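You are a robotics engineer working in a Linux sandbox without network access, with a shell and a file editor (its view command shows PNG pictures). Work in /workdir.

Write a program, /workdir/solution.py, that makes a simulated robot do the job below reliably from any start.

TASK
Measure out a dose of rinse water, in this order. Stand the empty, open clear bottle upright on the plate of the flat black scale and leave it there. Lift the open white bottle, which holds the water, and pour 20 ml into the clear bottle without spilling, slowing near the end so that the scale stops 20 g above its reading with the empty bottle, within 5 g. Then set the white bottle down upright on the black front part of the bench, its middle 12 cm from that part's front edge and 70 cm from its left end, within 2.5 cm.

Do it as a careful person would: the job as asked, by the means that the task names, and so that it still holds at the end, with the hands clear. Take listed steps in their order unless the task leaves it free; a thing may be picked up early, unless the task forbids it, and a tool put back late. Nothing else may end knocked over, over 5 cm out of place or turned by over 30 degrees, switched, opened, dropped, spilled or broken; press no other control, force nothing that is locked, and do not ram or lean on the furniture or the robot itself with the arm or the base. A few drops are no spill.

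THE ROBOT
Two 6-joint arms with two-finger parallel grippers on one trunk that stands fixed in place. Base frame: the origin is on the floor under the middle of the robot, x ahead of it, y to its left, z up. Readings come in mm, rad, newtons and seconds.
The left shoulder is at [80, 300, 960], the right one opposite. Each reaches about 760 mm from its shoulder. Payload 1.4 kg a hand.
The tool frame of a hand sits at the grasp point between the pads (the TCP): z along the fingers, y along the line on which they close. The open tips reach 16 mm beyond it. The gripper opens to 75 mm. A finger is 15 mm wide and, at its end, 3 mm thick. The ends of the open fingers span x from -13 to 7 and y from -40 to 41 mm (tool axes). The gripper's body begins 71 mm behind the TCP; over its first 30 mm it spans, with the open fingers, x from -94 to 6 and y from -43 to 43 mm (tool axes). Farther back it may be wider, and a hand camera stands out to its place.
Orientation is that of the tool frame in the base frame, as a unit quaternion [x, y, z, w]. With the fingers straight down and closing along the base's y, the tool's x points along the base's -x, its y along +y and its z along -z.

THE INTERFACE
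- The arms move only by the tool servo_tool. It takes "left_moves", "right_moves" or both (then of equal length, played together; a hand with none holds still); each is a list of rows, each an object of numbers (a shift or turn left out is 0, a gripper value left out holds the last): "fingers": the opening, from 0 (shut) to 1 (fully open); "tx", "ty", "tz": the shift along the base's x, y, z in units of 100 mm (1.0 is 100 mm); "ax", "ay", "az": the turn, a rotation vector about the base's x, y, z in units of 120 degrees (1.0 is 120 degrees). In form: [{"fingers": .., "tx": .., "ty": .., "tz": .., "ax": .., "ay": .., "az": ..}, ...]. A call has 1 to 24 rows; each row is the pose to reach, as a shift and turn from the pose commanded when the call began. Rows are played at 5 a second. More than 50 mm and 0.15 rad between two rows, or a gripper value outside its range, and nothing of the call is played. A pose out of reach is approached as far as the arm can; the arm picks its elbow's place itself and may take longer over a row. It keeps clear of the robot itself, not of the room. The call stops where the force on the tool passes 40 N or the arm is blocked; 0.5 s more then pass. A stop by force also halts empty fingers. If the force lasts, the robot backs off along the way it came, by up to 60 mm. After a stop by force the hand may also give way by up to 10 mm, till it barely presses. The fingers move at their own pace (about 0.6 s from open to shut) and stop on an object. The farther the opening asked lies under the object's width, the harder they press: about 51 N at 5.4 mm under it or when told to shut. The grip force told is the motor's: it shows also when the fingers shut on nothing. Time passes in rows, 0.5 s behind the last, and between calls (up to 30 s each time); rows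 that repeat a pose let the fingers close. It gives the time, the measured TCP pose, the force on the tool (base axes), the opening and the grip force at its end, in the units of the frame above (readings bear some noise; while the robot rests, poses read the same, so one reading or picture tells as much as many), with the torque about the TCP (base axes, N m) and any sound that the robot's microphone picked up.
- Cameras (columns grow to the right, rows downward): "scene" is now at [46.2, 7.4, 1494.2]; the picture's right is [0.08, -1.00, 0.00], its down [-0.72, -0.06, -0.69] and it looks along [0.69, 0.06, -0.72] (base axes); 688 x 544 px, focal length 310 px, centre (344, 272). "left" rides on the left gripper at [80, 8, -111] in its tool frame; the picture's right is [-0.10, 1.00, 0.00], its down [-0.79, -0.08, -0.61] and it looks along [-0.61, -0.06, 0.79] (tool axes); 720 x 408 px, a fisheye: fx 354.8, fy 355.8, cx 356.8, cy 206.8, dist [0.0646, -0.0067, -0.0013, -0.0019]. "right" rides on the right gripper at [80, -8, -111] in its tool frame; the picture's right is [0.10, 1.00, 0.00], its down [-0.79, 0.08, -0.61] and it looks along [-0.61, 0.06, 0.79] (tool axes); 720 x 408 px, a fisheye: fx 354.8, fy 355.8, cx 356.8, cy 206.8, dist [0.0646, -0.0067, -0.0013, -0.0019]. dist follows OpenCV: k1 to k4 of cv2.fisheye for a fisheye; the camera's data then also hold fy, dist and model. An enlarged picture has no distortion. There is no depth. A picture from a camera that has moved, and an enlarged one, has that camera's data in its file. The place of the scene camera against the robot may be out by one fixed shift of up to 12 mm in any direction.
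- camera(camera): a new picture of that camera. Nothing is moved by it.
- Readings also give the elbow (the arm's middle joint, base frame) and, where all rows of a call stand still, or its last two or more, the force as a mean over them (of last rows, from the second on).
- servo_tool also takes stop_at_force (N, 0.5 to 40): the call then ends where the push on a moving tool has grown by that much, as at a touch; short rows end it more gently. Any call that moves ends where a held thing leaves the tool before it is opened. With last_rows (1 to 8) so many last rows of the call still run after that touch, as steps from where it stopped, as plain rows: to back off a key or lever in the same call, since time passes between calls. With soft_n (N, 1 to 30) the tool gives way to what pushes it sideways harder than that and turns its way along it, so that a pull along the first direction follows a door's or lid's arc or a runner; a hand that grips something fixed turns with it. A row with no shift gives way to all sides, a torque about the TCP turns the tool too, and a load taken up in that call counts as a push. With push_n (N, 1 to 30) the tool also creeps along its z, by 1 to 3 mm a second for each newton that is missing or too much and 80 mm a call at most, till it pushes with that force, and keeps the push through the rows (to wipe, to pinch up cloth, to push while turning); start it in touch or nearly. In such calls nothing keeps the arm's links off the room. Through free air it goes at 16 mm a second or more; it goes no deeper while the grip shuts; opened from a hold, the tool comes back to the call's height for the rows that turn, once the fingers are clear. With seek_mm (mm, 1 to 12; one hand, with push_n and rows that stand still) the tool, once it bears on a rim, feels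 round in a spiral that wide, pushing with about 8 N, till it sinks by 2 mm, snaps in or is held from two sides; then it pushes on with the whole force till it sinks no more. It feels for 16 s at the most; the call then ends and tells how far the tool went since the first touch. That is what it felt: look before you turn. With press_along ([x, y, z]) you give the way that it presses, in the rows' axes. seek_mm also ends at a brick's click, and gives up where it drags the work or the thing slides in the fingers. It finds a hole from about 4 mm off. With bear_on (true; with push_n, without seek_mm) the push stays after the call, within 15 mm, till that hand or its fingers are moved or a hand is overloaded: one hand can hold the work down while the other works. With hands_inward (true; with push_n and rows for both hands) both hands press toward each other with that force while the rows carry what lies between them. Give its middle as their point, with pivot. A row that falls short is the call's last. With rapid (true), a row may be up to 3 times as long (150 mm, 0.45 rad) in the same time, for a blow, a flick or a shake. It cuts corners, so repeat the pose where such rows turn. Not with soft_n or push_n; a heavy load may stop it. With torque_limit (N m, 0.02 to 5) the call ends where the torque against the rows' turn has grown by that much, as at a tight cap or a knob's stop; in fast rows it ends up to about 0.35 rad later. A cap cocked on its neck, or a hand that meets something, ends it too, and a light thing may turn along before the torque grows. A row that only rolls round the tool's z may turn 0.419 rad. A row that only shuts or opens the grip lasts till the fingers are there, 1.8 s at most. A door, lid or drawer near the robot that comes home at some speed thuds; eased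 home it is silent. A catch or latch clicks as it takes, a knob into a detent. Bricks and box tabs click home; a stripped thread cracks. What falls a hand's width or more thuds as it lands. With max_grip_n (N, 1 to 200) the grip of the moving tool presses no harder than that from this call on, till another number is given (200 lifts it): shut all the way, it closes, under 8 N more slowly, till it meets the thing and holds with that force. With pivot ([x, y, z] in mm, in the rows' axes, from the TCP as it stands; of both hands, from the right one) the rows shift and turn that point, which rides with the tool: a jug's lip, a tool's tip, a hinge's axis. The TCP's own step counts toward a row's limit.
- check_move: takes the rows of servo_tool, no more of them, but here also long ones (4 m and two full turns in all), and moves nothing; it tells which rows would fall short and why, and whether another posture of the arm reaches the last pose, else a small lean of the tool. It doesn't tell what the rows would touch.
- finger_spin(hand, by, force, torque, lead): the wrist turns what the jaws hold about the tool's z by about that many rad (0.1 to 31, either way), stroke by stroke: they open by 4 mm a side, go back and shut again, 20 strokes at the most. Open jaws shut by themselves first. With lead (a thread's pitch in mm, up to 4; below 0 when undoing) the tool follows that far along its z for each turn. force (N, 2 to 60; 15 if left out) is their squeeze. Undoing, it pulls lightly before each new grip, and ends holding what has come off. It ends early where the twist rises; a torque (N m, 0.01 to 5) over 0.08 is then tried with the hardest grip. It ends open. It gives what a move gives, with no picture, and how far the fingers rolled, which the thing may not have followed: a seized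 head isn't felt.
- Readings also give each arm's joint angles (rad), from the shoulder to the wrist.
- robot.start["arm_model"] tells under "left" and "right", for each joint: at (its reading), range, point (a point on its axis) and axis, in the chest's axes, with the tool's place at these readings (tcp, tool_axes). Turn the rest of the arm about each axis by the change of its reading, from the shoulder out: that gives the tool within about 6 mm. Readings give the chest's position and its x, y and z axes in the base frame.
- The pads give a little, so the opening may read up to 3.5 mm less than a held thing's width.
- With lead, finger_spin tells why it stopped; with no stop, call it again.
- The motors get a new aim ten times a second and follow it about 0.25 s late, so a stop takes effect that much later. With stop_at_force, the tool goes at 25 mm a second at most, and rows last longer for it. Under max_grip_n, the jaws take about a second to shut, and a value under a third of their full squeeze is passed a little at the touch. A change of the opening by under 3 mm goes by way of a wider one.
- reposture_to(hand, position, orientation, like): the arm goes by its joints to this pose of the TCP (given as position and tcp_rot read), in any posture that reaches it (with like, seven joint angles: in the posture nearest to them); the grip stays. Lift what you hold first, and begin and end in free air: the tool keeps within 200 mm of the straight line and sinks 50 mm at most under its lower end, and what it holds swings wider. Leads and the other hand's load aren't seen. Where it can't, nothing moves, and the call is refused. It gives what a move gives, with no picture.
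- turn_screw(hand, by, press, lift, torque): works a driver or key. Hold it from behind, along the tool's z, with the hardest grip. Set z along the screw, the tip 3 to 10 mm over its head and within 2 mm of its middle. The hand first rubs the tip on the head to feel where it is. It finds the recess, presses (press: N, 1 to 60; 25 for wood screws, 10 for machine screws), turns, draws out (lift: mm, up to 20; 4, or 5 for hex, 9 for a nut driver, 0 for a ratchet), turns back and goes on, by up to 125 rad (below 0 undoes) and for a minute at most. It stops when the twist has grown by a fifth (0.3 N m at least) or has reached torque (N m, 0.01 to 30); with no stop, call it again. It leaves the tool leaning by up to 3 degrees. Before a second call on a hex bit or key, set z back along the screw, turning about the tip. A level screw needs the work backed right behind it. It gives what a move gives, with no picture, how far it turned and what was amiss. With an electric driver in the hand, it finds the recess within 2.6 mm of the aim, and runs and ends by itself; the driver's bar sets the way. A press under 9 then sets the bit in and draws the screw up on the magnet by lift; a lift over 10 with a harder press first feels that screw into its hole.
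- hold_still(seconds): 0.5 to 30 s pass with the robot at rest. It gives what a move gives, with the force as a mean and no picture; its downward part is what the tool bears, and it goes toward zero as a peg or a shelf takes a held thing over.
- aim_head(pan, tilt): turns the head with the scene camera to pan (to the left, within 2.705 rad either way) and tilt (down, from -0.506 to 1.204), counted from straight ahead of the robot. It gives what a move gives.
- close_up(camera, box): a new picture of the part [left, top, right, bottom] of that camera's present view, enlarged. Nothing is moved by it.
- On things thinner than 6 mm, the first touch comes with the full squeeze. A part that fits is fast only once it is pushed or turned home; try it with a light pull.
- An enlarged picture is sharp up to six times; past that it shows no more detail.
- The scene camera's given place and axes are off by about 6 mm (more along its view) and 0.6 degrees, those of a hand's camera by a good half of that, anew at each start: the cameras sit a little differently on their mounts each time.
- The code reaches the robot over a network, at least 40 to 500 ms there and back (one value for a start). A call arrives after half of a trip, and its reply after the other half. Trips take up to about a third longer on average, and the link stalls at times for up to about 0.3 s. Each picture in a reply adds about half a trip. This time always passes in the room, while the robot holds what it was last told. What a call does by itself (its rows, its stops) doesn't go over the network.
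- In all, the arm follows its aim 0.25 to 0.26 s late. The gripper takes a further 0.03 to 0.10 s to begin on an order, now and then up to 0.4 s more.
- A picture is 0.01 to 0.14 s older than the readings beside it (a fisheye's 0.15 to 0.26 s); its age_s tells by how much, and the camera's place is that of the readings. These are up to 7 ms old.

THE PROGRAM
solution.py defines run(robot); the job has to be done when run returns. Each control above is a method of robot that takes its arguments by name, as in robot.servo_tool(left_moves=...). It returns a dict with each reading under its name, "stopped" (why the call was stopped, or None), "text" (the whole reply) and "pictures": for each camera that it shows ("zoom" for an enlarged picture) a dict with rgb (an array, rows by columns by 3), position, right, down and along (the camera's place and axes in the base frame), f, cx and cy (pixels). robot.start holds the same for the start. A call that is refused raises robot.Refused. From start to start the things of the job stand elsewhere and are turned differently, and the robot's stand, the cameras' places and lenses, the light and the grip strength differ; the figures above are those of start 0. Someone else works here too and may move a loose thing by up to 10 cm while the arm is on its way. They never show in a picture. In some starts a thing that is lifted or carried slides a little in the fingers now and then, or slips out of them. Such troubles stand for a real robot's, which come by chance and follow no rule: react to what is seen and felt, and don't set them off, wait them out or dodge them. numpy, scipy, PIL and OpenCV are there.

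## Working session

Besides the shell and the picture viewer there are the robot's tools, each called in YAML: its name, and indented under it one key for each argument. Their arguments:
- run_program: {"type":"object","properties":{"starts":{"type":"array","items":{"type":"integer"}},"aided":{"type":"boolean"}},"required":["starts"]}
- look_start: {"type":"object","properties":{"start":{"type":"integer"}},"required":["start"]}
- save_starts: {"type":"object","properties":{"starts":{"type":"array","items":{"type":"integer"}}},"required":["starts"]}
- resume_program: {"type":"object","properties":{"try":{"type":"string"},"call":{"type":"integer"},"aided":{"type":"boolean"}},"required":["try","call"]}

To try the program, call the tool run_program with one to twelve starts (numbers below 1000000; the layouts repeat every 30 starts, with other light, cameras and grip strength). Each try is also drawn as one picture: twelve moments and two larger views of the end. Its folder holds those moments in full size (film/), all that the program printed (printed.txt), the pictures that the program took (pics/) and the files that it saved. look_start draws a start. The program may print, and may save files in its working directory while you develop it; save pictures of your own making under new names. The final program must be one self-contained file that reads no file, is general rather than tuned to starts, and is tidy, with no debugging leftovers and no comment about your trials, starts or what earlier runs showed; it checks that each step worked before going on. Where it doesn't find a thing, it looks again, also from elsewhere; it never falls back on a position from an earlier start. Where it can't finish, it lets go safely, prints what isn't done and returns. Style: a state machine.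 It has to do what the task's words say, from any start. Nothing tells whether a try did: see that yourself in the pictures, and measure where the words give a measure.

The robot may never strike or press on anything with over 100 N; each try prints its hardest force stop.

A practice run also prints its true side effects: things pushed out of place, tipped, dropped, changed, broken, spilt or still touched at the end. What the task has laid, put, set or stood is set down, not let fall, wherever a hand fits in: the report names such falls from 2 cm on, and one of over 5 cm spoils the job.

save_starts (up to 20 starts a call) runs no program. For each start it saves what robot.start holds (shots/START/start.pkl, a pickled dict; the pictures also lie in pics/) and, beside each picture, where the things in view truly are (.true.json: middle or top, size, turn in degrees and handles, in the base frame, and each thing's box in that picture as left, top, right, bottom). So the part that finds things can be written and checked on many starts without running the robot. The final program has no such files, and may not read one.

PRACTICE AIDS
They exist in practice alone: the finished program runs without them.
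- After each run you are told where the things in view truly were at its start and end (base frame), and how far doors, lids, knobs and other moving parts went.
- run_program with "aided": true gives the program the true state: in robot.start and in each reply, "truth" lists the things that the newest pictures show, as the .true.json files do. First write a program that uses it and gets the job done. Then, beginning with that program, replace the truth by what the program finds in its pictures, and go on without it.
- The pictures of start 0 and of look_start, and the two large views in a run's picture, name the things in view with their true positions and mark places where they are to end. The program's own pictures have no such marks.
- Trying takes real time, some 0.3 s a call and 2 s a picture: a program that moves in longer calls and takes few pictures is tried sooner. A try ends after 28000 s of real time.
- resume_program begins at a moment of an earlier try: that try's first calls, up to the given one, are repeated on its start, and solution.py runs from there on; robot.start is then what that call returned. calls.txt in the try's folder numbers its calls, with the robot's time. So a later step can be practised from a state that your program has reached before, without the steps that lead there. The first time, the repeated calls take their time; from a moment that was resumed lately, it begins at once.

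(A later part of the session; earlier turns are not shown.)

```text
 254.7 #194   grams 58 tilt 63.0 read 63.1 true 62 lip [-8.4 -0.6 27.5]
 256.1 #196   grams 58 tilt 63.0 read 63.1 true 62 lip [-8.4 -0.6 27.5]
 261.6 #197 PLACE_WHITE [1669 s]
 274.4 #208   lags [-0.3  0.2 -1.6 -1.2 -0.9 -0.8  0.5  3.   7.2 -1.1] landed at 0.1
 274.4 #209   before opening [ 512. -187.  760.] 1
 278.4 #211   set white bottle offset [-3.4  3.1  6.5]
 278.4 #211 SURVEY [1703 s]
 295.5 #220   grams 58 
 295.5 #221   look_for clear bottle 35 [1.07] [ 4.2 -0.5  0. ]
 295.5 #222   look_for white bottle 85 [1.12] [ 4.  -0.6  0. ]
 295.5 #222   goal err [4.9 3.7 0. ] display [453.5  19.2 778. ] 0.0
 299.5 #224   grams 58 
 300.9 #226   grams 58 
 302.4 #228   grams 58 
Poured 20 g; the white bottle stands 3 mm from its goal.
 302.4 #228 END [1748 s]

start 21: the program ran to its end; ended at 234 s after 200 calls; force stops 0; side effects: none; picture: runs/018_start21/film.png
truly, at the start (base frame, mm): clear spray bottle middle [616.0, 258.0, 850.0], turned -107.0 degrees; parcel scale pan top [617.0, 20.0, 778.0], turned -90.0 degrees; alcohol refill bottle middle [659.0, -188.0, 835.0], turned -38.0 degrees; repair bench top [840.0, -90.0, 760.0], turned -90.0 degrees; red refill cap middle [600.0, -300.0, 768.0], turned -90.0 degrees; parcel scale tare button middle [513.0, -35.0, 779.0], slid to -0.0 (shut 0.0, open 2.0); spray button middle [676.0, 478.0, 776.0], slid to -0.0 (shut 0.0, open 5.0); parcel scale middle [599.0, 20.0, 769.0], turned -90.0 degrees; red socket switch middle [750.0, 253.0, 798.0], turned to -12.0 degrees (shut -12.0, open 12.0); white spray head middle [777.0, 509.0, 776.0], turned -73.0 degrees; white phone frame middle [777.0, -369.0, 764.0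], turned -63.0 degrees
truly, at the end (base frame, mm): clear spray bottle middle [594.0, -2.0, 868.0], turned -138.0 degrees; parcel scale pan top [617.0, 20.0, 778.0], turned -90.0 degrees; alcohol refill bottle middle [510.0, -189.0, 835.0], turned -37.0 degrees; repair bench top [840.0, -90.0, 760.0], turned -90.0 degrees
truly, parts that move: parcel scale tare button slides from 0 (shut) to 2 (open) mm: -0 at the start, -0 to -0 on the way, -0 at the end; spray button slides from 0 (shut) to 5 (open) mm: -0 at the start, -0 to -0 on the way, -0 at the end; red socket switch turns from -12 (shut) to 12 (open) degrees: -12 at the start, -12 to -12 on the way, -12 at the end
9.4 true 77 lip [ 3.1  1.7 11.2]
 154.9 #127   grams 38 tilt 79.0 read 79.4 true 77 lip [ 2.5  2.5 11.2]
 158.1 #129   glance [0.59, 1.0] err [0.3 1.1 0. ] tilt 79.5 read 79.4 true 77 lip [ 2.5  2.5 12.2]
 158.1 #130   grams 38 tilt 79.5 read 79.4 true 77 lip [ 2.5  2.5 12.2]
 161.5 #132   glance [0.59, 0.99] err [-0.  -0.2  0. ] tilt 80.0 read 80.3 true 78 lip [ 2.4  1.4 10.8]
 161.5 #133   grams 38 tilt 80.0 read 80.3 true 78 lip [ 2.4  1.4 10.8]
 164.6 #135   glance [0.58, 0.94] err [-0.1 -0.4  0.4] tilt 80.5 read 80.6 true 78 lip [ 2.4  1.2 10.8]
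 164.6 #136   grams 41 tilt 80.5 read 80.6 true 78 lip [ 2.4  1.2 10.8]
 167.8 #138   grams 41 tilt 80.5 read 80.6 true 78 lip [ 2.4  1.2 11.8]
 169.9 #141   glance [0.61, 0.95] err [0.1 0.2 0.7] tilt 81.0 read 81.2 true 78 lip [ 2.6  2.5 12.8]
 169.9 #142   grams 44 tilt 81.0 read 81.2 true 78 lip [ 2.6  2.5 12.8]
 173.3 #144   grams 45 tilt 81.0 read 81.2 true 78 lip [ 2.6  2.5 12.8]
 174.7 #146   glance [0.57, 0.92] err [-0.2 -0.8  0.1] tilt 81.5 read 81.5 true 79 lip [ 1.7  0.6 10.5]
 174.7 #147   grams 47 tilt 81.5 read 81.5 true 79 lip [ 1.7  0.6 10.5]
 177.5 #149   grams 48 tilt 81.5 read 81.5 true 79 lip [ 2.5  1.2 10.5]
 178.7 #151   grams 49 tilt 82.0 read 82.0 true 79 lip [ 1.3  2.4 12.5]
 179.9 #153   grams 50 tilt 82.0 read 82.0 true 79 lip [ 1.3  2.5 12.5]
 181.2 #155   grams 51 tilt 82.0 read 82.0 true 79 lip [ 1.3  2.5 12.5]
 182.4 #157   grams 53 tilt 82.4 read 82.6 true 80 lip [ 2.7  2.6 11.2]
 183.7 #159   grams 56 tilt 82.4 read 82.6 true 80 lip [ 2.7  2.6 11.2]
 184.9 #161   grams 59 tilt 82.4 read 82.6 true 80 lip [ 2.7  2.6 11.2]
 187.1 #162 WEIGH [1639 s]
 188.2 #164   grams 60 tilt 63.0 read 63.1 true 60 lip [-9.   2.6 27. ]
 189.5 #166   grams 60 tilt 63.0 read 63.1 true 60 lip [-9.   2.6 27. ]
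 190.8 #168   grams 60 tilt 63.0 read 63.1 true 60 lip [-9.   2.6 27. ]
 195.9 #169 PLACE_WHITE [1660 s]
 208.4 #180   lags [ 0.7  0.3  0.2  0.1  1.1  2.   0.6  2.5  6.9 -0.9] landed at 0.0
 208.4 #181   before opening [ 510. -189.  760.] 0
 212.2 #183   set white bottle offset [-34.1   6.1  20.7]
 212.2 #183 SURVEY [1689 s]
 228.5 #192   grams 60 
 228.5 #193   look_for clear bottle 35 [0.95] [27.1  0.8  0. ]
 228.5 #194   look_for white bottle 85 [1.14] [23.1 -3.1 -0. ]
 228.5 #194   goal err [24.1  2.6  0. ] display [536.5  21.5 778. ] 0.0
 231.8 #196   grams 60 
 233.1 #198   grams 60 
 234.3 #200   grams 60 
Poured 22 g; the white bottle stands 5 mm from its goal.
 234.3 #200 END [1730 s]

start 22: the program ran to its end; ended at 254 s after 204 calls; force stops 0; side effects: none; picture: runs/018_start22/film.png
truly, at the start (base frame, mm): clear spray bottle middle [623.0, 252.0, 850.0], turned -112.0 degrees; parcel scale pan top [659.0, 20.0, 778.0], turned -90.0 degrees; alcohol refill bottle middle [669.0, -149.0, 835.0], turned 140.0 degrees; repair bench top [890.0, -90.0, 760.0], turned -90.0 degrees; red refill cap middle [650.0, -300.0, 768.0], turned -90.0 degrees; parcel scale tare button middle [555.0, -35.0, 779.0], slid to -0.0 (shut 0.0, open 2.0); parcel scale middle [641.0, 20.0, 769.0], turned -90.0 degrees; spray button middle [726.0, 478.0, 776.0], slid to -0.0 (shut 0.0, open 5.0); red socket switch middle [800.0, 253.0, 798.0], turned to -12.0 degrees (shut -12.0, open 12.0); white spray head middle [827.0, 509.0, 776.0], turned -73.0 degrees
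truly, at the end (base frame, mm): clear spray bottle middle [638.0, 14.0, 868.0], turned -138.0 degrees; parcel scale pan top [659.0, 20.0, 778.0], turned -90.0 degrees; alcohol refill bottle middle [562.0, -187.0, 835.0], turned 140.0 degrees; repair bench top [890.0, -90.0, 760.0], turned -90.0 degrees
truly, parts that move: parcel scale tare button slides from 0 (shut) to 2 (open) mm: -0 at the start, -0 to -0 on the way, -0 at the end; spray button slides from 0 (shut) to 5 (open) mm: -0 at the start, -0 to -0 on the way, -0 at the end; red socket switch turns from -12 (shut) to 12 (open) degrees: -12 at the start, -12 to -12 on the way, -12 at the end
.5]
 172.2 #133   glance [0.61, 1.2] err [ 0.1 -0.2  0.6] tilt 78.5 read 78.7 true 76 lip [ 1.6  1.9 11.5]
 172.2 #134   grams 38 tilt 78.5 read 78.7 true 76 lip [ 1.6  1.9 11.5]
 175.5 #136   glance [0.62, 1.18] err [-0.1  0.2 -0.5] tilt 79.0 read 79.1 true 77 lip [ 3.3  3.  10.2]
 175.5 #137   grams 38 tilt 79.0 read 79.1 true 77 lip [ 3.3  3.  11.2]
 178.6 #139   glance [0.62, 1.16] err [-0.   0.3  0.1] tilt 79.5 read 79.8 true 78 lip [2.6 2.7 8.8]
 178.6 #140   grams 39 tilt 79.5 read 79.8 true 78 lip [2.6 2.7 8.8]
 182.1 #142   glance [0.63, 1.16] err [-0.   0.1 -0. ] tilt 80.0 read 80.1 true 78 lip [ 3.4  2.9 10.8]
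 182.1 #143   grams 40 tilt 80.0 read 80.1 true 78 lip [ 3.4  2.9 10.8]
 185.6 #145   glance [0.63, 1.15] err [ 0.  -0.2  0.2] tilt 80.5 read 80.4 true 78 lip [ 2.6  2.6 10.8]
 185.6 #146   grams 41 tilt 80.5 read 80.4 true 78 lip [ 2.6  2.6 10.8]
 188.8 #148   grams 42 tilt 80.5 read 80.4 true 78 lip [ 2.6  2.5 11.8]
 190.1 #150   glance [0.62, 1.14] err [-0.  -0.  -0.1] tilt 81.0 read 81.3 true 79 lip [ 2.   2.9 11.5]
 190.1 #151   grams 49 tilt 81.0 read 81.3 true 79 lip [ 2.   2.9 11.5]
 193.5 #153   grams 50 tilt 81.0 read 81.3 true 79 lip [ 2.   2.9 11.5]
 195.1 #155   grams 52 tilt 81.5 read 81.7 true 80 lip [ 1.3  3.  10.2]
 196.5 #157   grams 53 tilt 81.5 read 81.8 true 80 lip [ 1.3  3.1 10.2]
 197.8 #159   grams 54 tilt 81.5 read 81.8 true 80 lip [ 1.3  3.1 10.2]
 199.1 #161   grams 56 tilt 81.7 read 81.8 true 80 lip [ 1.3  3.  11.2]
 200.5 #163   grams 57 tilt 81.7 read 81.8 true 80 lip [ 1.3  3.  11.2]
 201.8 #165   grams 58 tilt 81.7 read 81.8 true 80 lip [ 1.3  2.9 11.2]
 204.3 #166 WEIGH [1769 s]
 205.5 #168   grams 58 tilt 63.0 read 62.9 true 61 lip [-9.3  2.2 24.7]
 206.8 #170   grams 58 tilt 63.0 read 62.8 true 61 lip [-9.3  2.2 25.7]
 208.2 #172   grams 58 tilt 63.0 read 62.8 true 61 lip [-9.3  2.2 25.7]
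 213.5 #173 PLACE_WHITE [1789 s]
 226.5 #184   lags [ 0.2 -2.5 -2.2 -0.2 -0.1 -0.2  0.3  2.6  6.9 -0.4] landed at 0.5
 226.5 #185   before opening [ 563. -188.  760.] 0
 230.1 #187   set white bottle offset [ 6.8  0.  10.4]
 230.1 #187 SURVEY [1819 s]
 247.1 #196   grams 58 
 247.1 #197   look_for clear bottle 35 [1.06] [-7.5 -0.4  0. ]
 247.1 #198   look_for white bottle 85 [1.05] [-5.5  4.2  0. ]
 247.1 #198   goal err [-6.6  5.9  0. ] display [548.7  19.2 778. ] 0.0
 250.6 #200   grams 58 
 251.9 #202   grams 58 
 253.3 #204   grams 58 
Poured 20 g; the white bottle stands 3 mm from its goal.
 253.3 #204 END [1861 s]

start 23: the program ran to its end; ended at 237 s after 184 calls; force stops 0; side effects: none; picture: runs/018_start23/film.png
truly, at the start (base frame, mm): clear spray bottle middle [634.0, 191.0, 850.0], turned 76.0 degrees; parcel scale pan top [629.0, 20.0, 778.0], turned -90.0 degrees; alcohol refill bottle middle [665.0, -166.0, 835.0], turned 129.0 degrees; repair bench top [840.0, -90.0, 760.0], turned -90.0 degrees; red refill cap middle [600.0, -300.0, 768.0], turned -90.0 degrees; parcel scale tare button middle [525.0, -35.0, 779.0], slid to -0.0 (shut 0.0, open 2.0); spray button middle [676.0, 478.0, 776.0], slid to -0.0 (shut 0.0, open 5.0); red socket switch middle [750.0, 253.0, 798.0], turned to -12.0 degrees (shut -12.0, open 12.0); parcel scale middle [611.0, 20.0, 769.0], turned -90.0 degrees; white spray head middle [777.0, 509.0, 776.0], turned -73.0 degrees; white phone frame middle [777.0, -369.0, 764.0], turned -63.0 degrees
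truly, at the end (base frame, mm): clear spray bottle middle [606.0, 4.0, 868.0], turned 52.0 degrees; parcel scale pan top [629.0, 20.0, 778.0], turned -90.0 degrees; alcohol refill bottle middle [512.0, -187.0, 835.0], turned 130.0 degrees; repair bench top [840.0, -90.0, 760.0], turned -90.0 degrees
truly, parts that move: parcel scale tare button slides from 0 (shut) to 2 (open) mm: -0 at the start, -0 to -0 on the way, -0 at the end; spray button slides from 0 (shut) to 5 (open) mm: -0 at the start, -0 to -0 on the way, -0 at the end; red socket switch turns from -12 (shut) to 12 (open) degrees: -12 at the start, -12 to -12 on the way, -12 at the end
 grams 38 tilt 76.5 read 76.8 true 76 lip [0.8 1.2 9.5]
 149.8 #112   glance [0.64, 0.98] err [0.1 0.2 0.7] tilt 77.0 read 77.1 true 76 lip [ 0.2  2.2 11.5]
 149.8 #113   grams 38 tilt 77.0 read 77.1 true 76 lip [ 0.2  2.2 11.5]
 154.3 #116   glance [0.63, 0.98] err [0.1 0.3 0.2] tilt 77.5 read 77.6 true 77 lip [2.5 2.4 9.2]
 154.3 #117   grams 38 tilt 77.5 read 77.6 true 77 lip [2.5 2.4 9.2]
 157.9 #119   glance [0.65, 0.94] err [-0.1 -0.2 -0.8] tilt 78.0 read 78.2 true 77 lip [2.5 2.1 9.2]
 157.9 #120   grams 38 tilt 78.0 read 78.2 true 77 lip [2.5 2.1 9.2]
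 162.7 #123   glance [0.66, 0.94] err [-0.  -0.1 -0. ] tilt 78.5 read 78.6 true 78 lip [1.8 1.7 8.8]
 162.7 #124   grams 39 tilt 78.5 read 78.6 true 78 lip [1.2 2.5 9.8]
 166.3 #126   glance [0.63, 0.93] err [-0.  -0.1  0. ] tilt 79.0 read 79.0 true 78 lip [ 0.6  3.5 12.8]
 166.3 #127   grams 41 tilt 79.0 read 79.0 true 78 lip [ 0.6  3.5 12.8]
 169.7 #129   grams 41 tilt 79.0 read 79.0 true 78 lip [ 0.6  3.4 12.8]
 171.0 #131   glance [0.6, 0.94] err [-0.  -0.2 -0.1] tilt 79.5 read 79.7 true 79 lip [ 0.6  3.3 11.5]
 171.0 #132   grams 44 tilt 79.5 read 79.7 true 79 lip [ 0.6  3.3 11.5]
 174.8 #134   grams 46 tilt 79.5 read 79.6 true 79 lip [ 0.6  3.3 11.5]
 176.1 #136   glance [0.59, 0.89] err [0.1 0.1 0.5] tilt 80.0 read 80.1 true 79 lip [ 1.3  3.1 12.5]
 176.1 #137   grams 50 tilt 80.0 read 80.1 true 79 lip [ 1.3  3.1 12.5]
 179.6 #139   grams 51 tilt 80.0 read 80.1 true 79 lip [ 1.3  3.1 12.5]
 182.0 #142   grams 55 tilt 80.5 read 80.8 true 80 lip [ 2.1  3.1 11.2]
 183.4 #144   grams 57 tilt 80.5 read 80.8 true 80 lip [ 2.1  3.1 11.2]
 185.6 #145 WEIGH [1554 s]
 186.8 #147   grams 58 tilt 63.0 read 63.3 true 62 lip [-8.7  2.8 28.5]
 188.2 #149   grams 58 tilt 63.0 read 63.3 true 62 lip [-8.7  2.8 28.5]
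 189.6 #151   grams 58 tilt 63.0 read 63.3 true 62 lip [-8.1  2.1 28.5]
 195.0 #152 PLACE_WHITE [1596 s]
 209.8 #164   lags [-0.  -0.8 -0.  -0.3 -0.8 -0.8  1.6  2.   6.3  9.8  0. ] landed at -0.2
 209.8 #165   before opening [ 513. -187.  760.] 1
 213.6 #167   set white bottle offset [-12.5   4.6   1.6]
 213.6 #167 SURVEY [1635 s]
 230.6 #176   grams 58 
 230.6 #177   look_for clear bottle 35 [1.16] [18.8 -0.9  0. ]
 230.6 #178   look_for white bottle 85 [1.14] [16.4 -4.3  0. ]
 230.6 #178   goal err [17.2 -0.4  0. ] display [540.7  20.  778. ] 0.0
 234.3 #180   grams 58 
 235.8 #182   grams 58 
 237.2 #184   grams 58 
Poured 20 g; the white bottle stands 1 mm from its goal.
 237.2 #184 END [1694 s]

start 24: the program ran to its end; ended at 229 s after 183 calls; force stops 0; side effects: none; picture: runs/018_start24/film.png
truly, at the start (base frame, mm): clear spray bottle middle [572.0, 213.0, 850.0], turned -123.0 degrees; parcel scale pan top [586.0, 70.0, 778.0], turned -90.0 degrees; alcohol refill bottle middle [601.0, -95.0, 835.0], turned -19.0 degrees; repair bench top [790.0, -40.0, 760.0], turned -90.0 degrees; red refill cap middle [550.0, -250.0, 768.0], turned -90.0 degrees; parcel scale middle [568.0, 70.0, 769.0], turned -90.0 degrees; parcel scale tare button middle [482.0, 15.0, 779.0], slid to -0.0 (shut 0.0, open 2.0); red socket switch middle [700.0, 303.0, 798.0], turned to -12.0 degrees (shut -12.0, open 12.0); spray button middle [626.0, 528.0, 776.0], slid to -0.0 (shut 0.0, open 5.0); white phone frame middle [727.0, -319.0, 764.0], turned -63.0 degrees; white spray head middle [727.0, 559.0, 776.0], turned -73.0 degrees; main circuit board middle [741.0, -468.0, 761.0], turned -91.0 degrees; steel screw tray middle [743.0,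 120.0, 766.0], turned -86.0 degrees; large phone battery middle [782.0, -129.0, 783.0], turned -93.0 degrees; white tablet middle [789.0, -124.0, 773.0], turned -95.0 degrees; opened smartphone middle [793.0, -131.0, 782.0], turned -93.0 degrees
truly, at the end (base frame, mm): clear spray bottle middle [564.0, 54.0, 868.0], turned -148.0 degrees; parcel scale pan top [586.0, 70.0, 778.0], turned -90.0 degrees; alcohol refill bottle middle [462.0, -138.0, 835.0], turned -19.0 degrees; repair bench top [790.0, -40.0, 760.0], turned -90.0 degrees
truly, parts that move: parcel scale tare button slides from 0 (shut) to 2 (open) mm: -0 at the start, -0 to -0 on the way, -0 at the end; red socket switch turns from -12 (shut) to 12 (open) degrees: -12 at the start, -12 to -12 on the way, -12 at the end; spray button slides from 0 (shut) to 5 (open) mm: -0 at the start, -0 to -0 on the way, -0 at the end
10   glance [0.59, 1.09] err [0.1 0.5 0.1] tilt 76.5 read 76.6 true 76 lip [ 1.1 -2.  10.5]
 145.0 #111   grams 38 tilt 76.5 read 76.6 true 76 lip [ 1.1 -2.  11.5]
 148.4 #113   glance [0.57, 1.06] err [-0.1 -0.4 -0.1] tilt 77.0 read 76.9 true 77 lip [ 1.2 -2.3 11.2]
 148.4 #114   grams 38 tilt 77.0 read 76.9 true 77 lip [ 1.2 -2.3 11.2]
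 152.7 #117   glance [0.56, 1.07] err [0.1 0.1 1.6] tilt 77.5 read 77.6 true 77 lip [ 2.1 -0.4 14.2]
 152.7 #118   grams 38 tilt 77.5 read 77.6 true 77 lip [ 2.1 -0.4 14.2]
 156.2 #120   glance [0.56, 0.99] err [-0.2 -0.5 -0.5] tilt 78.0 read 78.2 true 78 lip [ 0.7 -1.4  8.8]
 156.2 #121   grams 40 tilt 78.0 read 78.2 true 78 lip [ 0.7 -1.4  8.8]
 160.5 #124   glance [0.55, 0.98] err [ 0.  -0.   0.3] tilt 78.5 read 78.6 true 78 lip [ 0.8  0.1 12.8]
 160.5 #125   grams 44 tilt 78.5 read 78.6 true 78 lip [ 0.8  0.1 12.8]
 164.3 #127   grams 45 tilt 78.5 read 78.6 true 78 lip [ 0.8  0.  12.8]
 165.6 #129   glance [0.56, 0.97] err [ 0.   0.1 -0.1] tilt 79.0 read 79.1 true 79 lip [ 0.9 -0.3 11.5]
 165.6 #130   grams 48 tilt 79.0 read 79.1 true 79 lip [ 0.9 -0.3 11.5]
 169.0 #132   grams 49 tilt 79.0 read 79.1 true 79 lip [ 0.9 -0.3 11.5]
 170.3 #134   grams 50 tilt 79.5 read 79.6 true 79 lip [ 1.5 -0.6 10.5]
 171.7 #136   grams 51 tilt 79.5 read 79.6 true 79 lip [ 1.5 -0.6 10.5]
 173.1 #138   grams 51 tilt 79.5 read 79.6 true 79 lip [ 1.5 -0.6 10.5]
 174.3 #140   grams 51 tilt 80.0 read 80.1 true 80 lip [ 0.8 -1.4  8.2]
 175.7 #142   grams 55 tilt 80.0 read 80.1 true 80 lip [ 0.8 -1.6  8.2]
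 177.1 #144   grams 57 tilt 80.0 read 80.1 true 80 lip [ 0.8 -1.6  8.2]
 179.4 #145 WEIGH [1539 s]
 180.5 #147   grams 58 tilt 63.0 read 63.0 true 62 lip [-10.4   0.3  27.5]
 181.9 #149   grams 58 tilt 63.0 read 63.0 true 62 lip [-10.4   0.3  27.5]
 183.3 #151   grams 58 tilt 63.0 read 63.0 true 62 lip [-10.4   0.3  27.5]
 188.6 #152 PLACE_WHITE [1564 s]
 202.0 #163   lags [-0.7 -2.4 -1.  -2.2 -1.3 -0.2 -0.8  2.2  6.3 -0.8] landed at -0.5
 202.0 #164   before opening [ 462. -138.  760.] 0
 205.9 #166   set white bottle offset [-12.1   4.5   7.6]
 205.9 #166 SURVEY [1605 s]
 222.3 #175   grams 58 
 222.3 #176   look_for clear bottle 35 [1.1] [11.7 -2.4  0. ]
 222.3 #177   look_for white bottle 85 [1.16] [10.8 -2.4  0. ]
 222.3 #177   goal err [11.2  1.7  0. ] display [492.5  67.4 778. ] 0.0
 226.3 #179   grams 58 
 227.7 #181   grams 58 
 229.1 #183   grams 58 
Poured 20 g; the white bottle stands 3 mm from its goal.
 229.1 #183 END [1670 s]

start 25: the program ran to its end; ended at 153 s after 166 calls; force stops 0; side effects: none; picture: runs/018_start25/film.png
truly, at the start (base frame, mm): clear spray bottle middle [643.0, 280.0, 850.0], turned -105.0 degrees; parcel scale pan top [669.0, 70.0, 778.0], turned -90.0 degrees; alcohol refill bottle middle [666.0, -103.0, 835.0], turned 45.0 degrees; repair bench top [890.0, -40.0, 760.0], turned -90.0 degrees; red refill cap middle [650.0, -250.0, 768.0], turned -90.0 degrees; parcel scale tare button middle [565.0, 15.0, 779.0], slid to -0.0 (shut 0.0, open 2.0); parcel scale middle [651.0, 70.0, 769.0], turned -90.0 degrees; red socket switch middle [800.0, 303.0, 798.0], turned to -12.0 degrees (shut -12.0, open 12.0); spray button middle [726.0, 528.0, 776.0], slid to -0.0 (shut 0.0, open 5.0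); white spray head middle [827.0, 559.0, 776.0], turned -73.0 degrees
truly, at the end (base frame, mm): clear spray bottle middle [643.0, 280.0, 850.0], turned -105.0 degrees; parcel scale pan top [669.0, 70.0, 778.0], turned -90.0 degrees; alcohol refill bottle middle [666.0, -103.0, 835.0], turned 45.0 degrees; repair bench top [890.0, -40.0, 760.0], turned -90.0 degrees
truly, parts that move: parcel scale tare button slides from 0 (shut) to 2 (open) mm: -0 at the start, -0 to -0 on the way, -0 at the end; red socket switch turns from -12 (shut) to 12 (open) degrees: -12 at the start, -12 to -12 on the way, -12 at the end; spray button slides from 0 (shut) to 5 (open) mm: -0 at the start, -0 to -0 on the way, -0 at the end
   0.0 #  0 SURVEY [0 s]
  30.7 # 26   qualities []
SURVEY: the scale's display cannot be read
  30.7 # 26 RECOVER [76 s]
  30.7 # 26 SURVEY [76 s]
  47.9 # 46   qualities []
SURVEY: the scale's display cannot be read
  47.9 # 46 RECOVER [138 s]
  47.9 # 46 SURVEY [138 s]
  65.2 # 66   qualities []
SURVEY: the scale's display cannot be read
  65.2 # 66 RECOVER [201 s]
  65.2 # 66 SURVEY [201 s]
  82.2 # 86   qualities []
SURVEY: the scale's display cannot be read
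  82.2 # 86 RECOVER [264 s]
  82.2 # 86 SURVEY [264 s]
  99.0 #106   qualities []
SURVEY: the scale's display cannot be read
  99.0 #106 RECOVER [320 s]
  99.0 #106 SURVEY [320 s]
 115.9 #126   qualities []
SURVEY: the scale's display cannot be read
 115.9 #126 RECOVER [376 s]
 115.9 #126 SURVEY [376 s]
 132.8 #146   qualities []
SURVEY: the scale's display cannot be read
 132.8 #146 RECOVER [424 s]
 132.8 #146 SURVEY [424 s]
 149.8 #166   qualities []
SURVEY: the scale's display cannot be read
 149.8 #166 RECOVER [473 s]
Not done: stand the clear bottle on the scale, pour the dose, set the white bottle down at its goal
 149.8 #166 END [473 s]

start 26: the program ran to its end; ended at 294 s after 175 calls; force stops 0; side effects: none; picture: runs/018_start26/film.png
truly, at the start (base frame, mm): clear spray bottle middle [535.0, 247.0, 850.0], turned 50.0 degrees; parcel scale pan top [568.0, 46.0, 778.0], turned -90.0 degrees; alcohol refill bottle middle [578.0, -164.0, 835.0], turned 154.0 degrees; repair bench top [840.0, -90.0, 760.0], turned -90.0 degrees; red refill cap middle [600.0, -300.0, 768.0], turned -90.0 degrees; parcel scale middle [550.0, 46.0, 769.0], turned -90.0 degrees; parcel scale tare button middle [464.0, -9.0, 779.0], slid to -0.0 (shut 0.0, open 2.0); spray button middle [676.0, 478.0, 776.0], slid to -0.0 (shut 0.0, open 5.0); red socket switch middle [750.0, 253.0, 798.0], turned to -12.0 degrees (shut -12.0, open 12.0); white spray head middle [777.0, 509.0, 776.0], turned -73.0 degrees; steel screw tray middle [725.0, 96.0, 766.0], turned -86.0 degrees; white phone frame middle [777.0, -369.0, 764.0], turned -63.0 degrees
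truly, at the end (base frame, mm): clear spray bottle middle [550.0, 24.0, 868.0], turned 19.0 degrees; parcel scale pan top [568.0, 46.0, 778.0], turned -90.0 degrees; alcohol refill bottle middle [513.0, -189.0, 835.0], turned 148.0 degrees; repair bench top [840.0, -90.0, 760.0], turned -90.0 degrees
truly, parts that move: parcel scale tare button slides from 0 (shut) to 2 (open) mm: -0 at the start, -0 to -0 on the way, -0 at the end; spray button slides from 0 (shut) to 5 (open) mm: -0 at the start, -0 to -0 on the way, -0 at the end; red socket switch turns from -12 (shut) to 12 (open) degrees: -12 at the start, -12 to -12 on the way, -12 at the end
 lip [ 0.1 -2.8 11.8]
 182.7 #107   grams 38 tilt 75.5 read 75.6 true 75 lip [ 0.1 -2.8 11.8]
 187.0 #109   glance [0.64, 1.1] err [-0.  -0.   0.1] tilt 76.0 read 76.4 true 76 lip [-0.5 -3.1 10.5]
 187.0 #110   grams 38 tilt 76.0 read 76.4 true 76 lip [-0.5 -3.1 10.5]
 191.7 #112   glance [0.63, 1.09] err [0.  0.2 0.1] tilt 76.5 read 76.7 true 76 lip [ 1.1 -2.6 11.5]
 191.7 #113   grams 38 tilt 76.5 read 76.7 true 76 lip [ 1.1 -2.6 11.5]
 196.5 #115   glance [0.63, 1.06] err [0.1 0.3 0. ] tilt 77.0 read 77.2 true 77 lip [ 0.6 -1.5 12.2]
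 196.5 #116   grams 38 tilt 77.0 read 77.2 true 77 lip [ 0.6 -1.5 12.2]
 202.2 #119   glance [0.62, 1.09] err [-0.1 -0.2 -0.3] tilt 77.5 read 77.5 true 77 lip [ 0.4 -2.6  9.2]
 202.2 #120   grams 38 tilt 77.5 read 77.5 true 77 lip [ 0.4 -2.6 10.2]
 206.8 #122   glance [0.63, 1.06] err [-0.  -0.1 -0.2] tilt 78.0 read 78.2 true 78 lip [ 1.3 -2.2  9.8]
 206.8 #123   grams 38 tilt 78.0 read 78.2 true 78 lip [ 1.3 -2.2 10.8]
 211.3 #125   glance [0.63, 1.03] err [-0.  -0.  -0.2] tilt 78.5 read 78.2 true 78 lip [ 1.3 -2.3 10.8]
 211.3 #126   grams 38 tilt 78.5 read 78.2 true 78 lip [ 1.3 -2.3 10.8]
 215.8 #128   glance [0.62, 1.02] err [ 0.  -0.   0.3] tilt 79.0 read 79.1 true 79 lip [ 1.4 -2.2 11.5]
 215.8 #129   grams 47 tilt 79.0 read 79.1 true 79 lip [ 1.4 -2.2 11.5]
 220.5 #131   grams 50 tilt 79.0 read 79.1 true 79 lip [ 1.4 -2.2 11.5]
 222.7 #133   grams 52 tilt 79.5 read 80.0 true 80 lip [ 1.4 -2.7 10.2]
 224.9 #135   grams 56 tilt 79.5 read 80.0 true 80 lip [ 1.4 -2.7 10.2]
 227.2 #137   grams 58 tilt 79.5 read 80.0 true 80 lip [ 1.4 -2.7 10.2]
 230.2 #138 WEIGH [1515 s]
 231.6 #140   grams 59 tilt 63.0 read 63.3 true 63 lip [-9.6 -1.6 25.2]
 234.0 #142   grams 59 tilt 63.0 read 63.3 true 63 lip [-9.6 -1.5 25.2]
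 236.2 #144   grams 59 tilt 63.0 read 63.3 true 63 lip [-9.6 -1.6 25.2]
 242.5 #145 PLACE_WHITE [1554 s]
 258.3 #155   lags [-0.2 -1.1 -1.1 -1.7 -1.3 -0.9  2.4  6.5 -0.6] landed at 3.9
 258.3 #156   before opening [ 513. -190.  760.] 1
 263.3 #158   set white bottle offset [-11.2  14.8   6.4]
 263.3 #158 SURVEY [1597 s]
 281.8 #167   grams 59 
 281.8 #168   look_for clear bottle 35 [1.01] [ 13.5 -14.1   0. ]
 281.8 #169   look_for white bottle 85 [1.07] [ 14.4 -18.1   0. ]
 281.8 #169   goal err [ 14.7 -15.9   0. ] display [473.7  31.5 778. ] 0.5115558505058289
 288.2 #171   grams 59 
 290.4 #173   grams 59 
 292.7 #175   grams 59 
Poured 21 g; the white bottle stands 3 mm from its goal.
 292.7 #175 END [1671 s]

start 27: the program ran to its end; ended at 232 s after 198 calls; force stops 0; side effects: none; picture: runs/018_start27/film.png
truly, at the start (base frame, mm): clear spray bottle middle [568.0, 173.0, 850.0], turned 162.0 degrees; parcel scale pan top [618.0, -1.0, 778.0], turned -90.0 degrees; alcohol refill bottle middle [624.0, -168.0, 835.0], turned -29.0 degrees; repair bench top [890.0, -140.0, 760.0], turned -90.0 degrees; red refill cap middle [650.0, -350.0, 768.0], turned -90.0 degrees; parcel scale tare button middle [514.0, -56.0, 779.0], slid to -0.0 (shut 0.0, open 2.0); spray button middle [726.0, 428.0, 776.0], slid to -0.0 (shut 0.0, open 5.0); parcel scale middle [600.0, -1.0, 769.0], turned -90.0 degrees; white spray head middle [827.0, 459.0, 776.0], turned -73.0 degrees; red socket switch middle [800.0, 203.0, 798.0], turned to -12.0 degrees (shut -12.0, open 12.0)
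truly, at the end (base frame, mm): clear spray bottle middle [595.0, -18.0, 868.0], turned 142.0 degrees; parcel scale pan top [618.0, -1.0, 778.0], turned -90.0 degrees; alcohol refill bottle middle [561.0, -237.0, 835.0], turned -36.0 degrees; repair bench top [890.0, -140.0, 760.0], turned -90.0 degrees
truly, parts that move: parcel scale tare button slides from 0 (shut) to 2 (open) mm: -0 at the start, -0 to -0 on the way, -0 at the end; spray button slides from 0 (shut) to 5 (open) mm: -0 at the start, -0 to -0 on the way, -0 at the end; red socket switch turns from -12 (shut) to 12 (open) degrees: -12 at the start, -12 to -12 on the way, -12 at the end
lance [0.63, 1.0] err [0.1 0.1 0.7] tilt 79.0 read 78.9 true 76 lip [ 2.4  2.4 13.5]
 153.5 #125   grams 38 tilt 79.0 read 78.9 true 76 lip [ 2.4  2.4 13.5]
 156.3 #127   glance [0.62, 0.98] err [ 0.1 -0.1  0.8] tilt 79.5 read 79.6 true 77 lip [ 1.9  3.8 13.2]
 156.3 #128   grams 38 tilt 79.5 read 79.6 true 77 lip [ 1.9  3.8 13.2]
 159.2 #130   glance [0.61, 0.93] err [0.1 0.5 0. ] tilt 80.0 read 80.2 true 78 lip [2.  3.4 9.8]
 159.2 #131   grams 38 tilt 80.0 read 80.2 true 78 lip [2.  3.4 9.8]
 162.2 #133   glance [0.62, 0.89] err [-0.2 -0.6 -0.1] tilt 80.5 read 80.9 true 78 lip [ 1.2  2.7 10.8]
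 162.2 #134   grams 42 tilt 80.5 read 80.9 true 78 lip [ 2.   3.3 10.8]
 165.4 #136   grams 43 tilt 80.5 read 80.9 true 78 lip [ 2.   3.3 10.8]
 166.6 #138   glance [0.62, 0.89] err [ 0.   0.  -0.1] tilt 81.0 read 81.2 true 79 lip [2.  3.2 9.5]
 166.6 #139   grams 47 tilt 81.0 read 81.2 true 79 lip [2.  3.2 9.5]
 170.1 #141   grams 48 tilt 81.0 read 81.2 true 79 lip [2.  3.2 9.5]
 171.2 #143   grams 49 tilt 81.5 read 81.7 true 79 lip [ 1.4  4.3 11.5]
 172.5 #145   grams 51 tilt 81.5 read 81.6 true 79 lip [ 1.4  4.2 11.5]
 173.8 #147   grams 52 tilt 81.5 read 81.6 true 79 lip [ 1.4  4.2 11.5]
 175.0 #149   grams 52 tilt 81.7 read 82.1 true 80 lip [2.9 4.  9.2]
 176.3 #151   grams 54 tilt 81.7 read 82.1 true 80 lip [2.9 4.  9.2]
 177.5 #153   grams 55 tilt 81.7 read 82.1 true 80 lip [2.9 4.  9.2]
 178.8 #155   grams 56 tilt 81.7 read 82.1 true 80 lip [ 2.9  3.9 10.2]
 180.1 #157   grams 57 tilt 81.7 read 82.1 true 80 lip [ 2.9  3.9 10.2]
 181.4 #159   grams 58 tilt 81.7 read 82.1 true 80 lip [ 2.9  3.9 10.2]
 183.6 #160 WEIGH [1595 s]
 184.7 #162   grams 57 tilt 63.0 read 63.4 true 61 lip [-10.6   3.5  28.7]
 185.9 #164   grams 57 tilt 63.0 read 63.4 true 61 lip [-10.6   3.5  28.7]
 187.2 #166   grams 57 tilt 63.0 read 63.4 true 61 lip [-10.6   3.5  28.7]
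 192.5 #167 PLACE_WHITE [1617 s]
 204.9 #178   lags [ 1.5  0.1  2.1  1.5  0.7  1.9  1.1  2.7  7.  -0.3] landed at 0.7
 204.9 #179   before opening [ 562. -237.  760.] 0
 208.7 #181   set white bottle offset [-6.5  2.2 13.1]
 208.7 #181 SURVEY [1644 s]
 225.3 #190   grams 57 
 225.3 #191   look_for clear bottle 35 [1.07] [7.1 2.5 0. ]
 225.3 #192   look_for white bottle 85 [1.13] [ 4.6 -1.8  0. ]
 225.3 #192   goal err [4.5 2.9 0. ] display [518.8   2.  778. ] 0.0
 228.8 #194   grams 57 
 230.1 #196   grams 57 
 231.4 #198   grams 57 
Poured 19 g; the white bottle stands 2 mm from its goal.
 231.4 #198 END [1680 s]

start 28: the program ran to its end; ended at 692 s after 521 calls; force stops 0; side effects: spilled 5 ml or g; something was spilt; picture: runs/018_start28/film.png
truly, at the start (base frame, mm): clear spray bottle middle [557.0, 248.0, 850.0], turned 79.0 degrees; parcel scale pan top [603.0, 20.0, 778.0], turned -90.0 degrees; alcohol refill bottle middle [609.0, -177.0, 835.0], turned -99.0 degrees; repair bench top [840.0, -90.0, 760.0], turned -90.0 degrees; red refill cap middle [600.0, -300.0, 768.0], turned -90.0 degrees; parcel scale tare button middle [499.0, -35.0, 779.0], slid to -0.0 (shut 0.0, open 2.0); spray button middle [676.0, 478.0, 776.0], slid to -0.0 (shut 0.0, open 5.0); parcel scale middle [585.0, 20.0, 769.0], turned -90.0 degrees; red socket switch middle [750.0, 253.0, 798.0], turned to -12.0 degrees (shut -12.0, open 12.0); white spray head middle [777.0, 509.0, 776.0], turned -73.0 degrees; white phone frame middle [777.0, -369.0, 764.0], turned -63.0 degrees; steel screw tray middle [760.0, 70.0, 766.0], turned -86.0 degrees
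truly, at the end (base frame, mm): clear spray bottle middle [578.0, 0.0, 868.0], turned 45.0 degrees; parcel scale pan top [603.0, 20.0, 778.0], turned -90.0 degrees; alcohol refill bottle middle [666.0, -137.0, 835.0], turned -84.0 degrees; repair bench top [840.0, -90.0, 760.0], turned -90.0 degrees
truly, parts that move: parcel scale tare button slides from 0 (shut) to 2 (open) mm: -0 at the start, -0 to -0 on the way, -0 at the end; spray button slides from 0 (shut) to 5 (open) mm: -0 at the start, -0 to -0 on the way, -0 at the end; red socket switch turns from -12 (shut) to 12 (open) degrees: -12 at the start, -12 to -12 on the way, -12 at the end
le 14 [0.97] arm-true [ 0.8  4.7 -4.8] skew [-1.8  0.3  1.9] slip [3.8 5.4 1.8] tilt 0
 565.2 #439   glance [0.64, 1.18] err [-0.1  0.  -1. ] tilt 72.0 read 72.1 true 70 lip [-1.6  3.5 15.3]
 565.2 #439 POUR [2444 s]
 569.5 #441   grams 54 tilt 72.0 read 72.3 true 70 lip [-0.2  2.9 14.3]
 570.8 #443   grams 54 tilt 72.0 read 72.3 true 70 lip [-0.2  2.9 14.3]
 572.1 #447   qualities []
POUR: the scale's display cannot be read
 572.1 #447 RECOVER [2477 s]
 589.9 #460   lags [-1.  -0.7  0.6 -1.1 -0.1  1.6 -0.2  4.2  8.1 -0.6] landed at 1.5
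 589.9 #461   before opening [ 667. -137.  760.] 0
 593.7 #463   set white bottle offset [ 2.5 11.3 11.7]
 593.7 #463 SURVEY [2536 s]
 610.9 #472   grams 54 
 610.9 #473   look_for clear bottle 35 [1.06] [-3.9 -1.6  0. ]
 610.9 #474   look_for white bottle 85 [0.87] [-3.4 -4.5  0. ]
 610.9 #474   goal err [-7.7 -1.6  0. ] display [492.7  20.2 778. ] 0.0
 610.9 #474 TARE [2563 s]
 620.4 #477   sight clear bottle 14 [0.99] arm-true [ 1.3  5.3 -5.4] skew [-1.8  0.5  1.9] slip [3.8 5.4 1.8] tilt 0
 622.4 #479   grams 54 
 623.6 #481   grams 54 
 624.9 #483   grams 54 
 624.9 #483 FETCH_WHITE [2582 s]
 630.3 #486   look_for white bottle 12 [0.86] [-3.4 -4.7  0. ]
 630.3 #487   sight white bottle 20 [0.62] arm-true [-0.4  2.5 10.5] skew [ 0.9  1.5 -2.6] slip [-4.6 -0.6  4.5] tilt 0
 634.0 #489   sight white bottle 8 [0.67] arm-true [-7.9  2.4  9.9] skew [ 0.8  1.4 -2.3] slip [-4.6 -0.6  4.5] tilt 0
 634.0 #489     off centre 1.7
 635.8 #491   sight white bottle 8 [0.62] arm-true [-22.8  11.3   9.5] skew [ 0.5  2.5 -1.5] slip [-4.6 -0.6  4.5] tilt 0
 635.8 #491   qualities []
FETCH_WHITE: the white bottle has moved
 635.8 #491 RECOVER [2609 s]
 635.8 #491 SURVEY [2609 s]
 654.1 #500   grams 54 
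 654.1 #501   look_for clear bottle 35 [1.06] [-3.8 -1.6 -0. ]
 654.1 #502   look_for white bottle 85 [0.88] [-3.4 -4.6  0. ]
 654.1 #502   goal err [-7.7 -2.   0. ] display [492.4  20.2 778. ] -1.0050888061523438
 654.1 #502 TARE [2649 s]
 663.8 #505   sight clear bottle 14 [0.99] arm-true [ 1.7  4.6 -4.9] skew [-1.7  0.4  1.8] slip [3.8 5.4 1.8] tilt 0
 665.9 #507   grams 54 
 667.1 #509   grams 54 
 668.4 #511   grams 54 
 668.4 #511 FETCH_WHITE [2674 s]
 673.9 #514   look_for white bottle 12 [0.89] [-3.4 -4.7  0. ]
 673.9 #515   qualities [0.48]
FETCH_WHITE: the right hand does not see the white bottle where it should be
 673.9 #515 RECOVER [2691 s]
Not done: pour the dose, set the white bottle down at its goal
 691.7 #521 END [2717 s]

start 29: the program ran to its end; ended at 225 s after 191 calls; force stops 0; side effects: none; picture: runs/018_start29/film.png
truly, at the start (base frame, mm): clear spray bottle middle [635.0, 222.0, 850.0], turned -112.0 degrees; parcel scale pan top [646.0, 70.0, 778.0], turned -90.0 degrees; alcohol refill bottle middle [677.0, -141.0, 835.0], turned -113.0 degrees; repair bench top [890.0, -40.0, 760.0], turned -90.0 degrees; red refill cap middle [650.0, -250.0, 768.0], turned -90.0 degrees; parcel scale tare button middle [542.0, 15.0, 779.0], slid to -0.0 (shut 0.0, open 2.0); parcel scale middle [628.0, 70.0, 769.0], turned -90.0 degrees; red socket switch middle [800.0, 303.0, 798.0], turned to -12.0 degrees (shut -12.0, open 12.0); spray button middle [726.0, 528.0, 776.0], slid to -0.0 (shut 0.0, open 5.0); white spray head middle [827.0, 559.0, 776.0], turned -73.0 degrees
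truly, at the end (base frame, mm): clear spray bottle middle [625.0, 53.0, 868.0], turned -139.0 degrees; parcel scale pan top [646.0, 70.0, 778.0], turned -90.0 degrees; alcohol refill bottle middle [561.0, -135.0, 835.0], turned -108.0 degrees; repair bench top [890.0, -40.0, 760.0], turned -90.0 degrees
truly, parts that move: parcel scale tare button slides from 0 (shut) to 2 (open) mm: -0 at the start, -0 to -0 on the way, -0 at the end; red socket switch turns from -12 (shut) to 12 (open) degrees: -12 at the start, -12 to -12 on the way, -12 at the end; spray button slides from 0 (shut) to 5 (open) mm: -0 at the start, -0 to -0 on the way, -0 at the end
0 true 76 lip [ 1.6  1.8 13.5]
 144.1 #117   glance [0.63, 0.99] err [-0.2 -0.9 -0.2] tilt 77.5 read 77.6 true 77 lip [ 0.9  1.3 11.2]
 144.1 #118   grams 38 tilt 77.5 read 77.6 true 77 lip [ 0.9  1.3 11.2]
 147.3 #120   glance [0.65, 1.0] err [0.1 0.2 1. ] tilt 78.0 read 77.8 true 77 lip [ 1.5  0.4 13.2]
 147.3 #121   grams 38 tilt 78.0 read 77.8 true 77 lip [ 1.5  0.4 14.2]
 151.6 #124   glance [0.63, 0.96] err [0.1 0.3 0.6] tilt 78.5 read 78.6 true 78 lip [ 1.   1.5 10.8]
 151.6 #125   grams 39 tilt 78.5 read 78.6 true 78 lip [ 1.   1.5 10.8]
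 154.9 #127   glance [0.62, 0.95] err [-0.2 -0.7  0.2] tilt 79.0 read 79.0 true 78 lip [ 1.   1.2 10.8]
 154.9 #128   grams 39 tilt 79.0 read 79.0 true 78 lip [1.  1.2 9.8]
 159.8 #132   glance [0.62, 0.94] err [ 0.   0.3 -0.4] tilt 79.5 read 79.4 true 78 lip [1.8 1.7 8.8]
 159.8 #133   grams 45 tilt 79.5 read 79.4 true 78 lip [1.8 1.7 8.8]
 163.5 #135   grams 45 tilt 79.5 read 79.4 true 78 lip [1.8 1.8 8.8]
 164.7 #137   glance [0.61, 0.93] err [-0.1 -0.4 -0.3] tilt 80.0 read 80.1 true 79 lip [1.9 2.  9.5]
 164.7 #138   grams 49 tilt 80.0 read 80.1 true 79 lip [1.9 2.  9.5]
 167.9 #140   grams 50 tilt 80.0 read 80.1 true 79 lip [1.9 2.  9.5]
 169.1 #142   grams 51 tilt 80.5 read 80.6 true 80 lip [ 2.1  3.1 10.2]
 170.3 #144   grams 54 tilt 80.5 read 80.6 true 80 lip [ 2.1  3.1 10.2]
 171.5 #146   grams 55 tilt 80.5 read 80.6 true 80 lip [ 2.1  3.1 10.2]
 172.8 #148   grams 56 tilt 80.5 read 80.6 true 80 lip [ 2.1  3.1 10.2]
 174.1 #150   grams 57 tilt 80.5 read 80.6 true 80 lip [ 2.1  3.1 11.2]
 175.3 #152   grams 58 tilt 80.5 read 80.6 true 80 lip [ 2.1  3.1 11.2]
 177.3 #153 WEIGH [1566 s]
 178.4 #155   grams 59 tilt 63.0 read 63.2 true 62 lip [-8.4  0.  23.5]
 179.6 #157   grams 59 tilt 63.0 read 63.2 true 62 lip [-8.4  0.  23.5]
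 180.8 #159   grams 59 tilt 63.0 read 63.2 true 62 lip [-8.4  0.  23.5]
 186.0 #160 PLACE_WHITE [1597 s]
 198.2 #171   lags [ 2.9  0.   1.3  1.9  0.5  0.5  0.9  2.6  7.1 -1. ] landed at 0.1
 198.2 #172   before opening [ 561. -135.  760.] 0
 202.0 #174   set white bottle offset [-1.  -4.3  7.2]
 202.0 #174 SURVEY [1648 s]
 218.4 #183   grams 59 
 218.4 #184   look_for clear bottle 35 [1.04] [3.4 8.3 0. ]
 218.4 #185   look_for white bottle 85 [1.11] [2.5 6.7 0. ]
 218.4 #185   goal err [ 2.2 11.5  0. ] display [543.   77.7 778. ] 0.0
 222.3 #187   grams 59 
 223.6 #189   grams 59 
 224.8 #191   grams 59 
Poured 21 g; the white bottle stands 1 mm from its goal.
 224.8 #191 END [1697 s]
```

```bash
cd /workdir; ls; wc -l src/*; cat build.sh; ls runs | tail -30
```

```text
build.sh
dev
pics
runs
shots
solution.py
src
start0
tbl.py
v
  122 src/a_base.py
   77 src/b1_scale.py
  138 src/b2_fit.py
   57 src/b3_see.py
  252 src/c_robot.py
  321 src/d_things.py
  229 src/e_job.py
 1196 total
#!/bin/bash
cd /workdir
cat src/a_base.py src/b1_scale.py src/b2_fit.py src/b3_see.py src/c_robot.py src/d_things.py src/e_job.py "$@" > solution.py
011_start4
012_start4
013_start4
014_start5
014_start6
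014_start7
014_start9
015_start6
016_start10
016_start11
017_start10
017_start11
017_start12
017_start13
017_start14
017_start15
017_start16
017_start17
018_start18
018_start19
018_start20
018_start21
018_start22
018_start23
018_start24
018_start25
018_start26
018_start27
018_start28
018_start29
```

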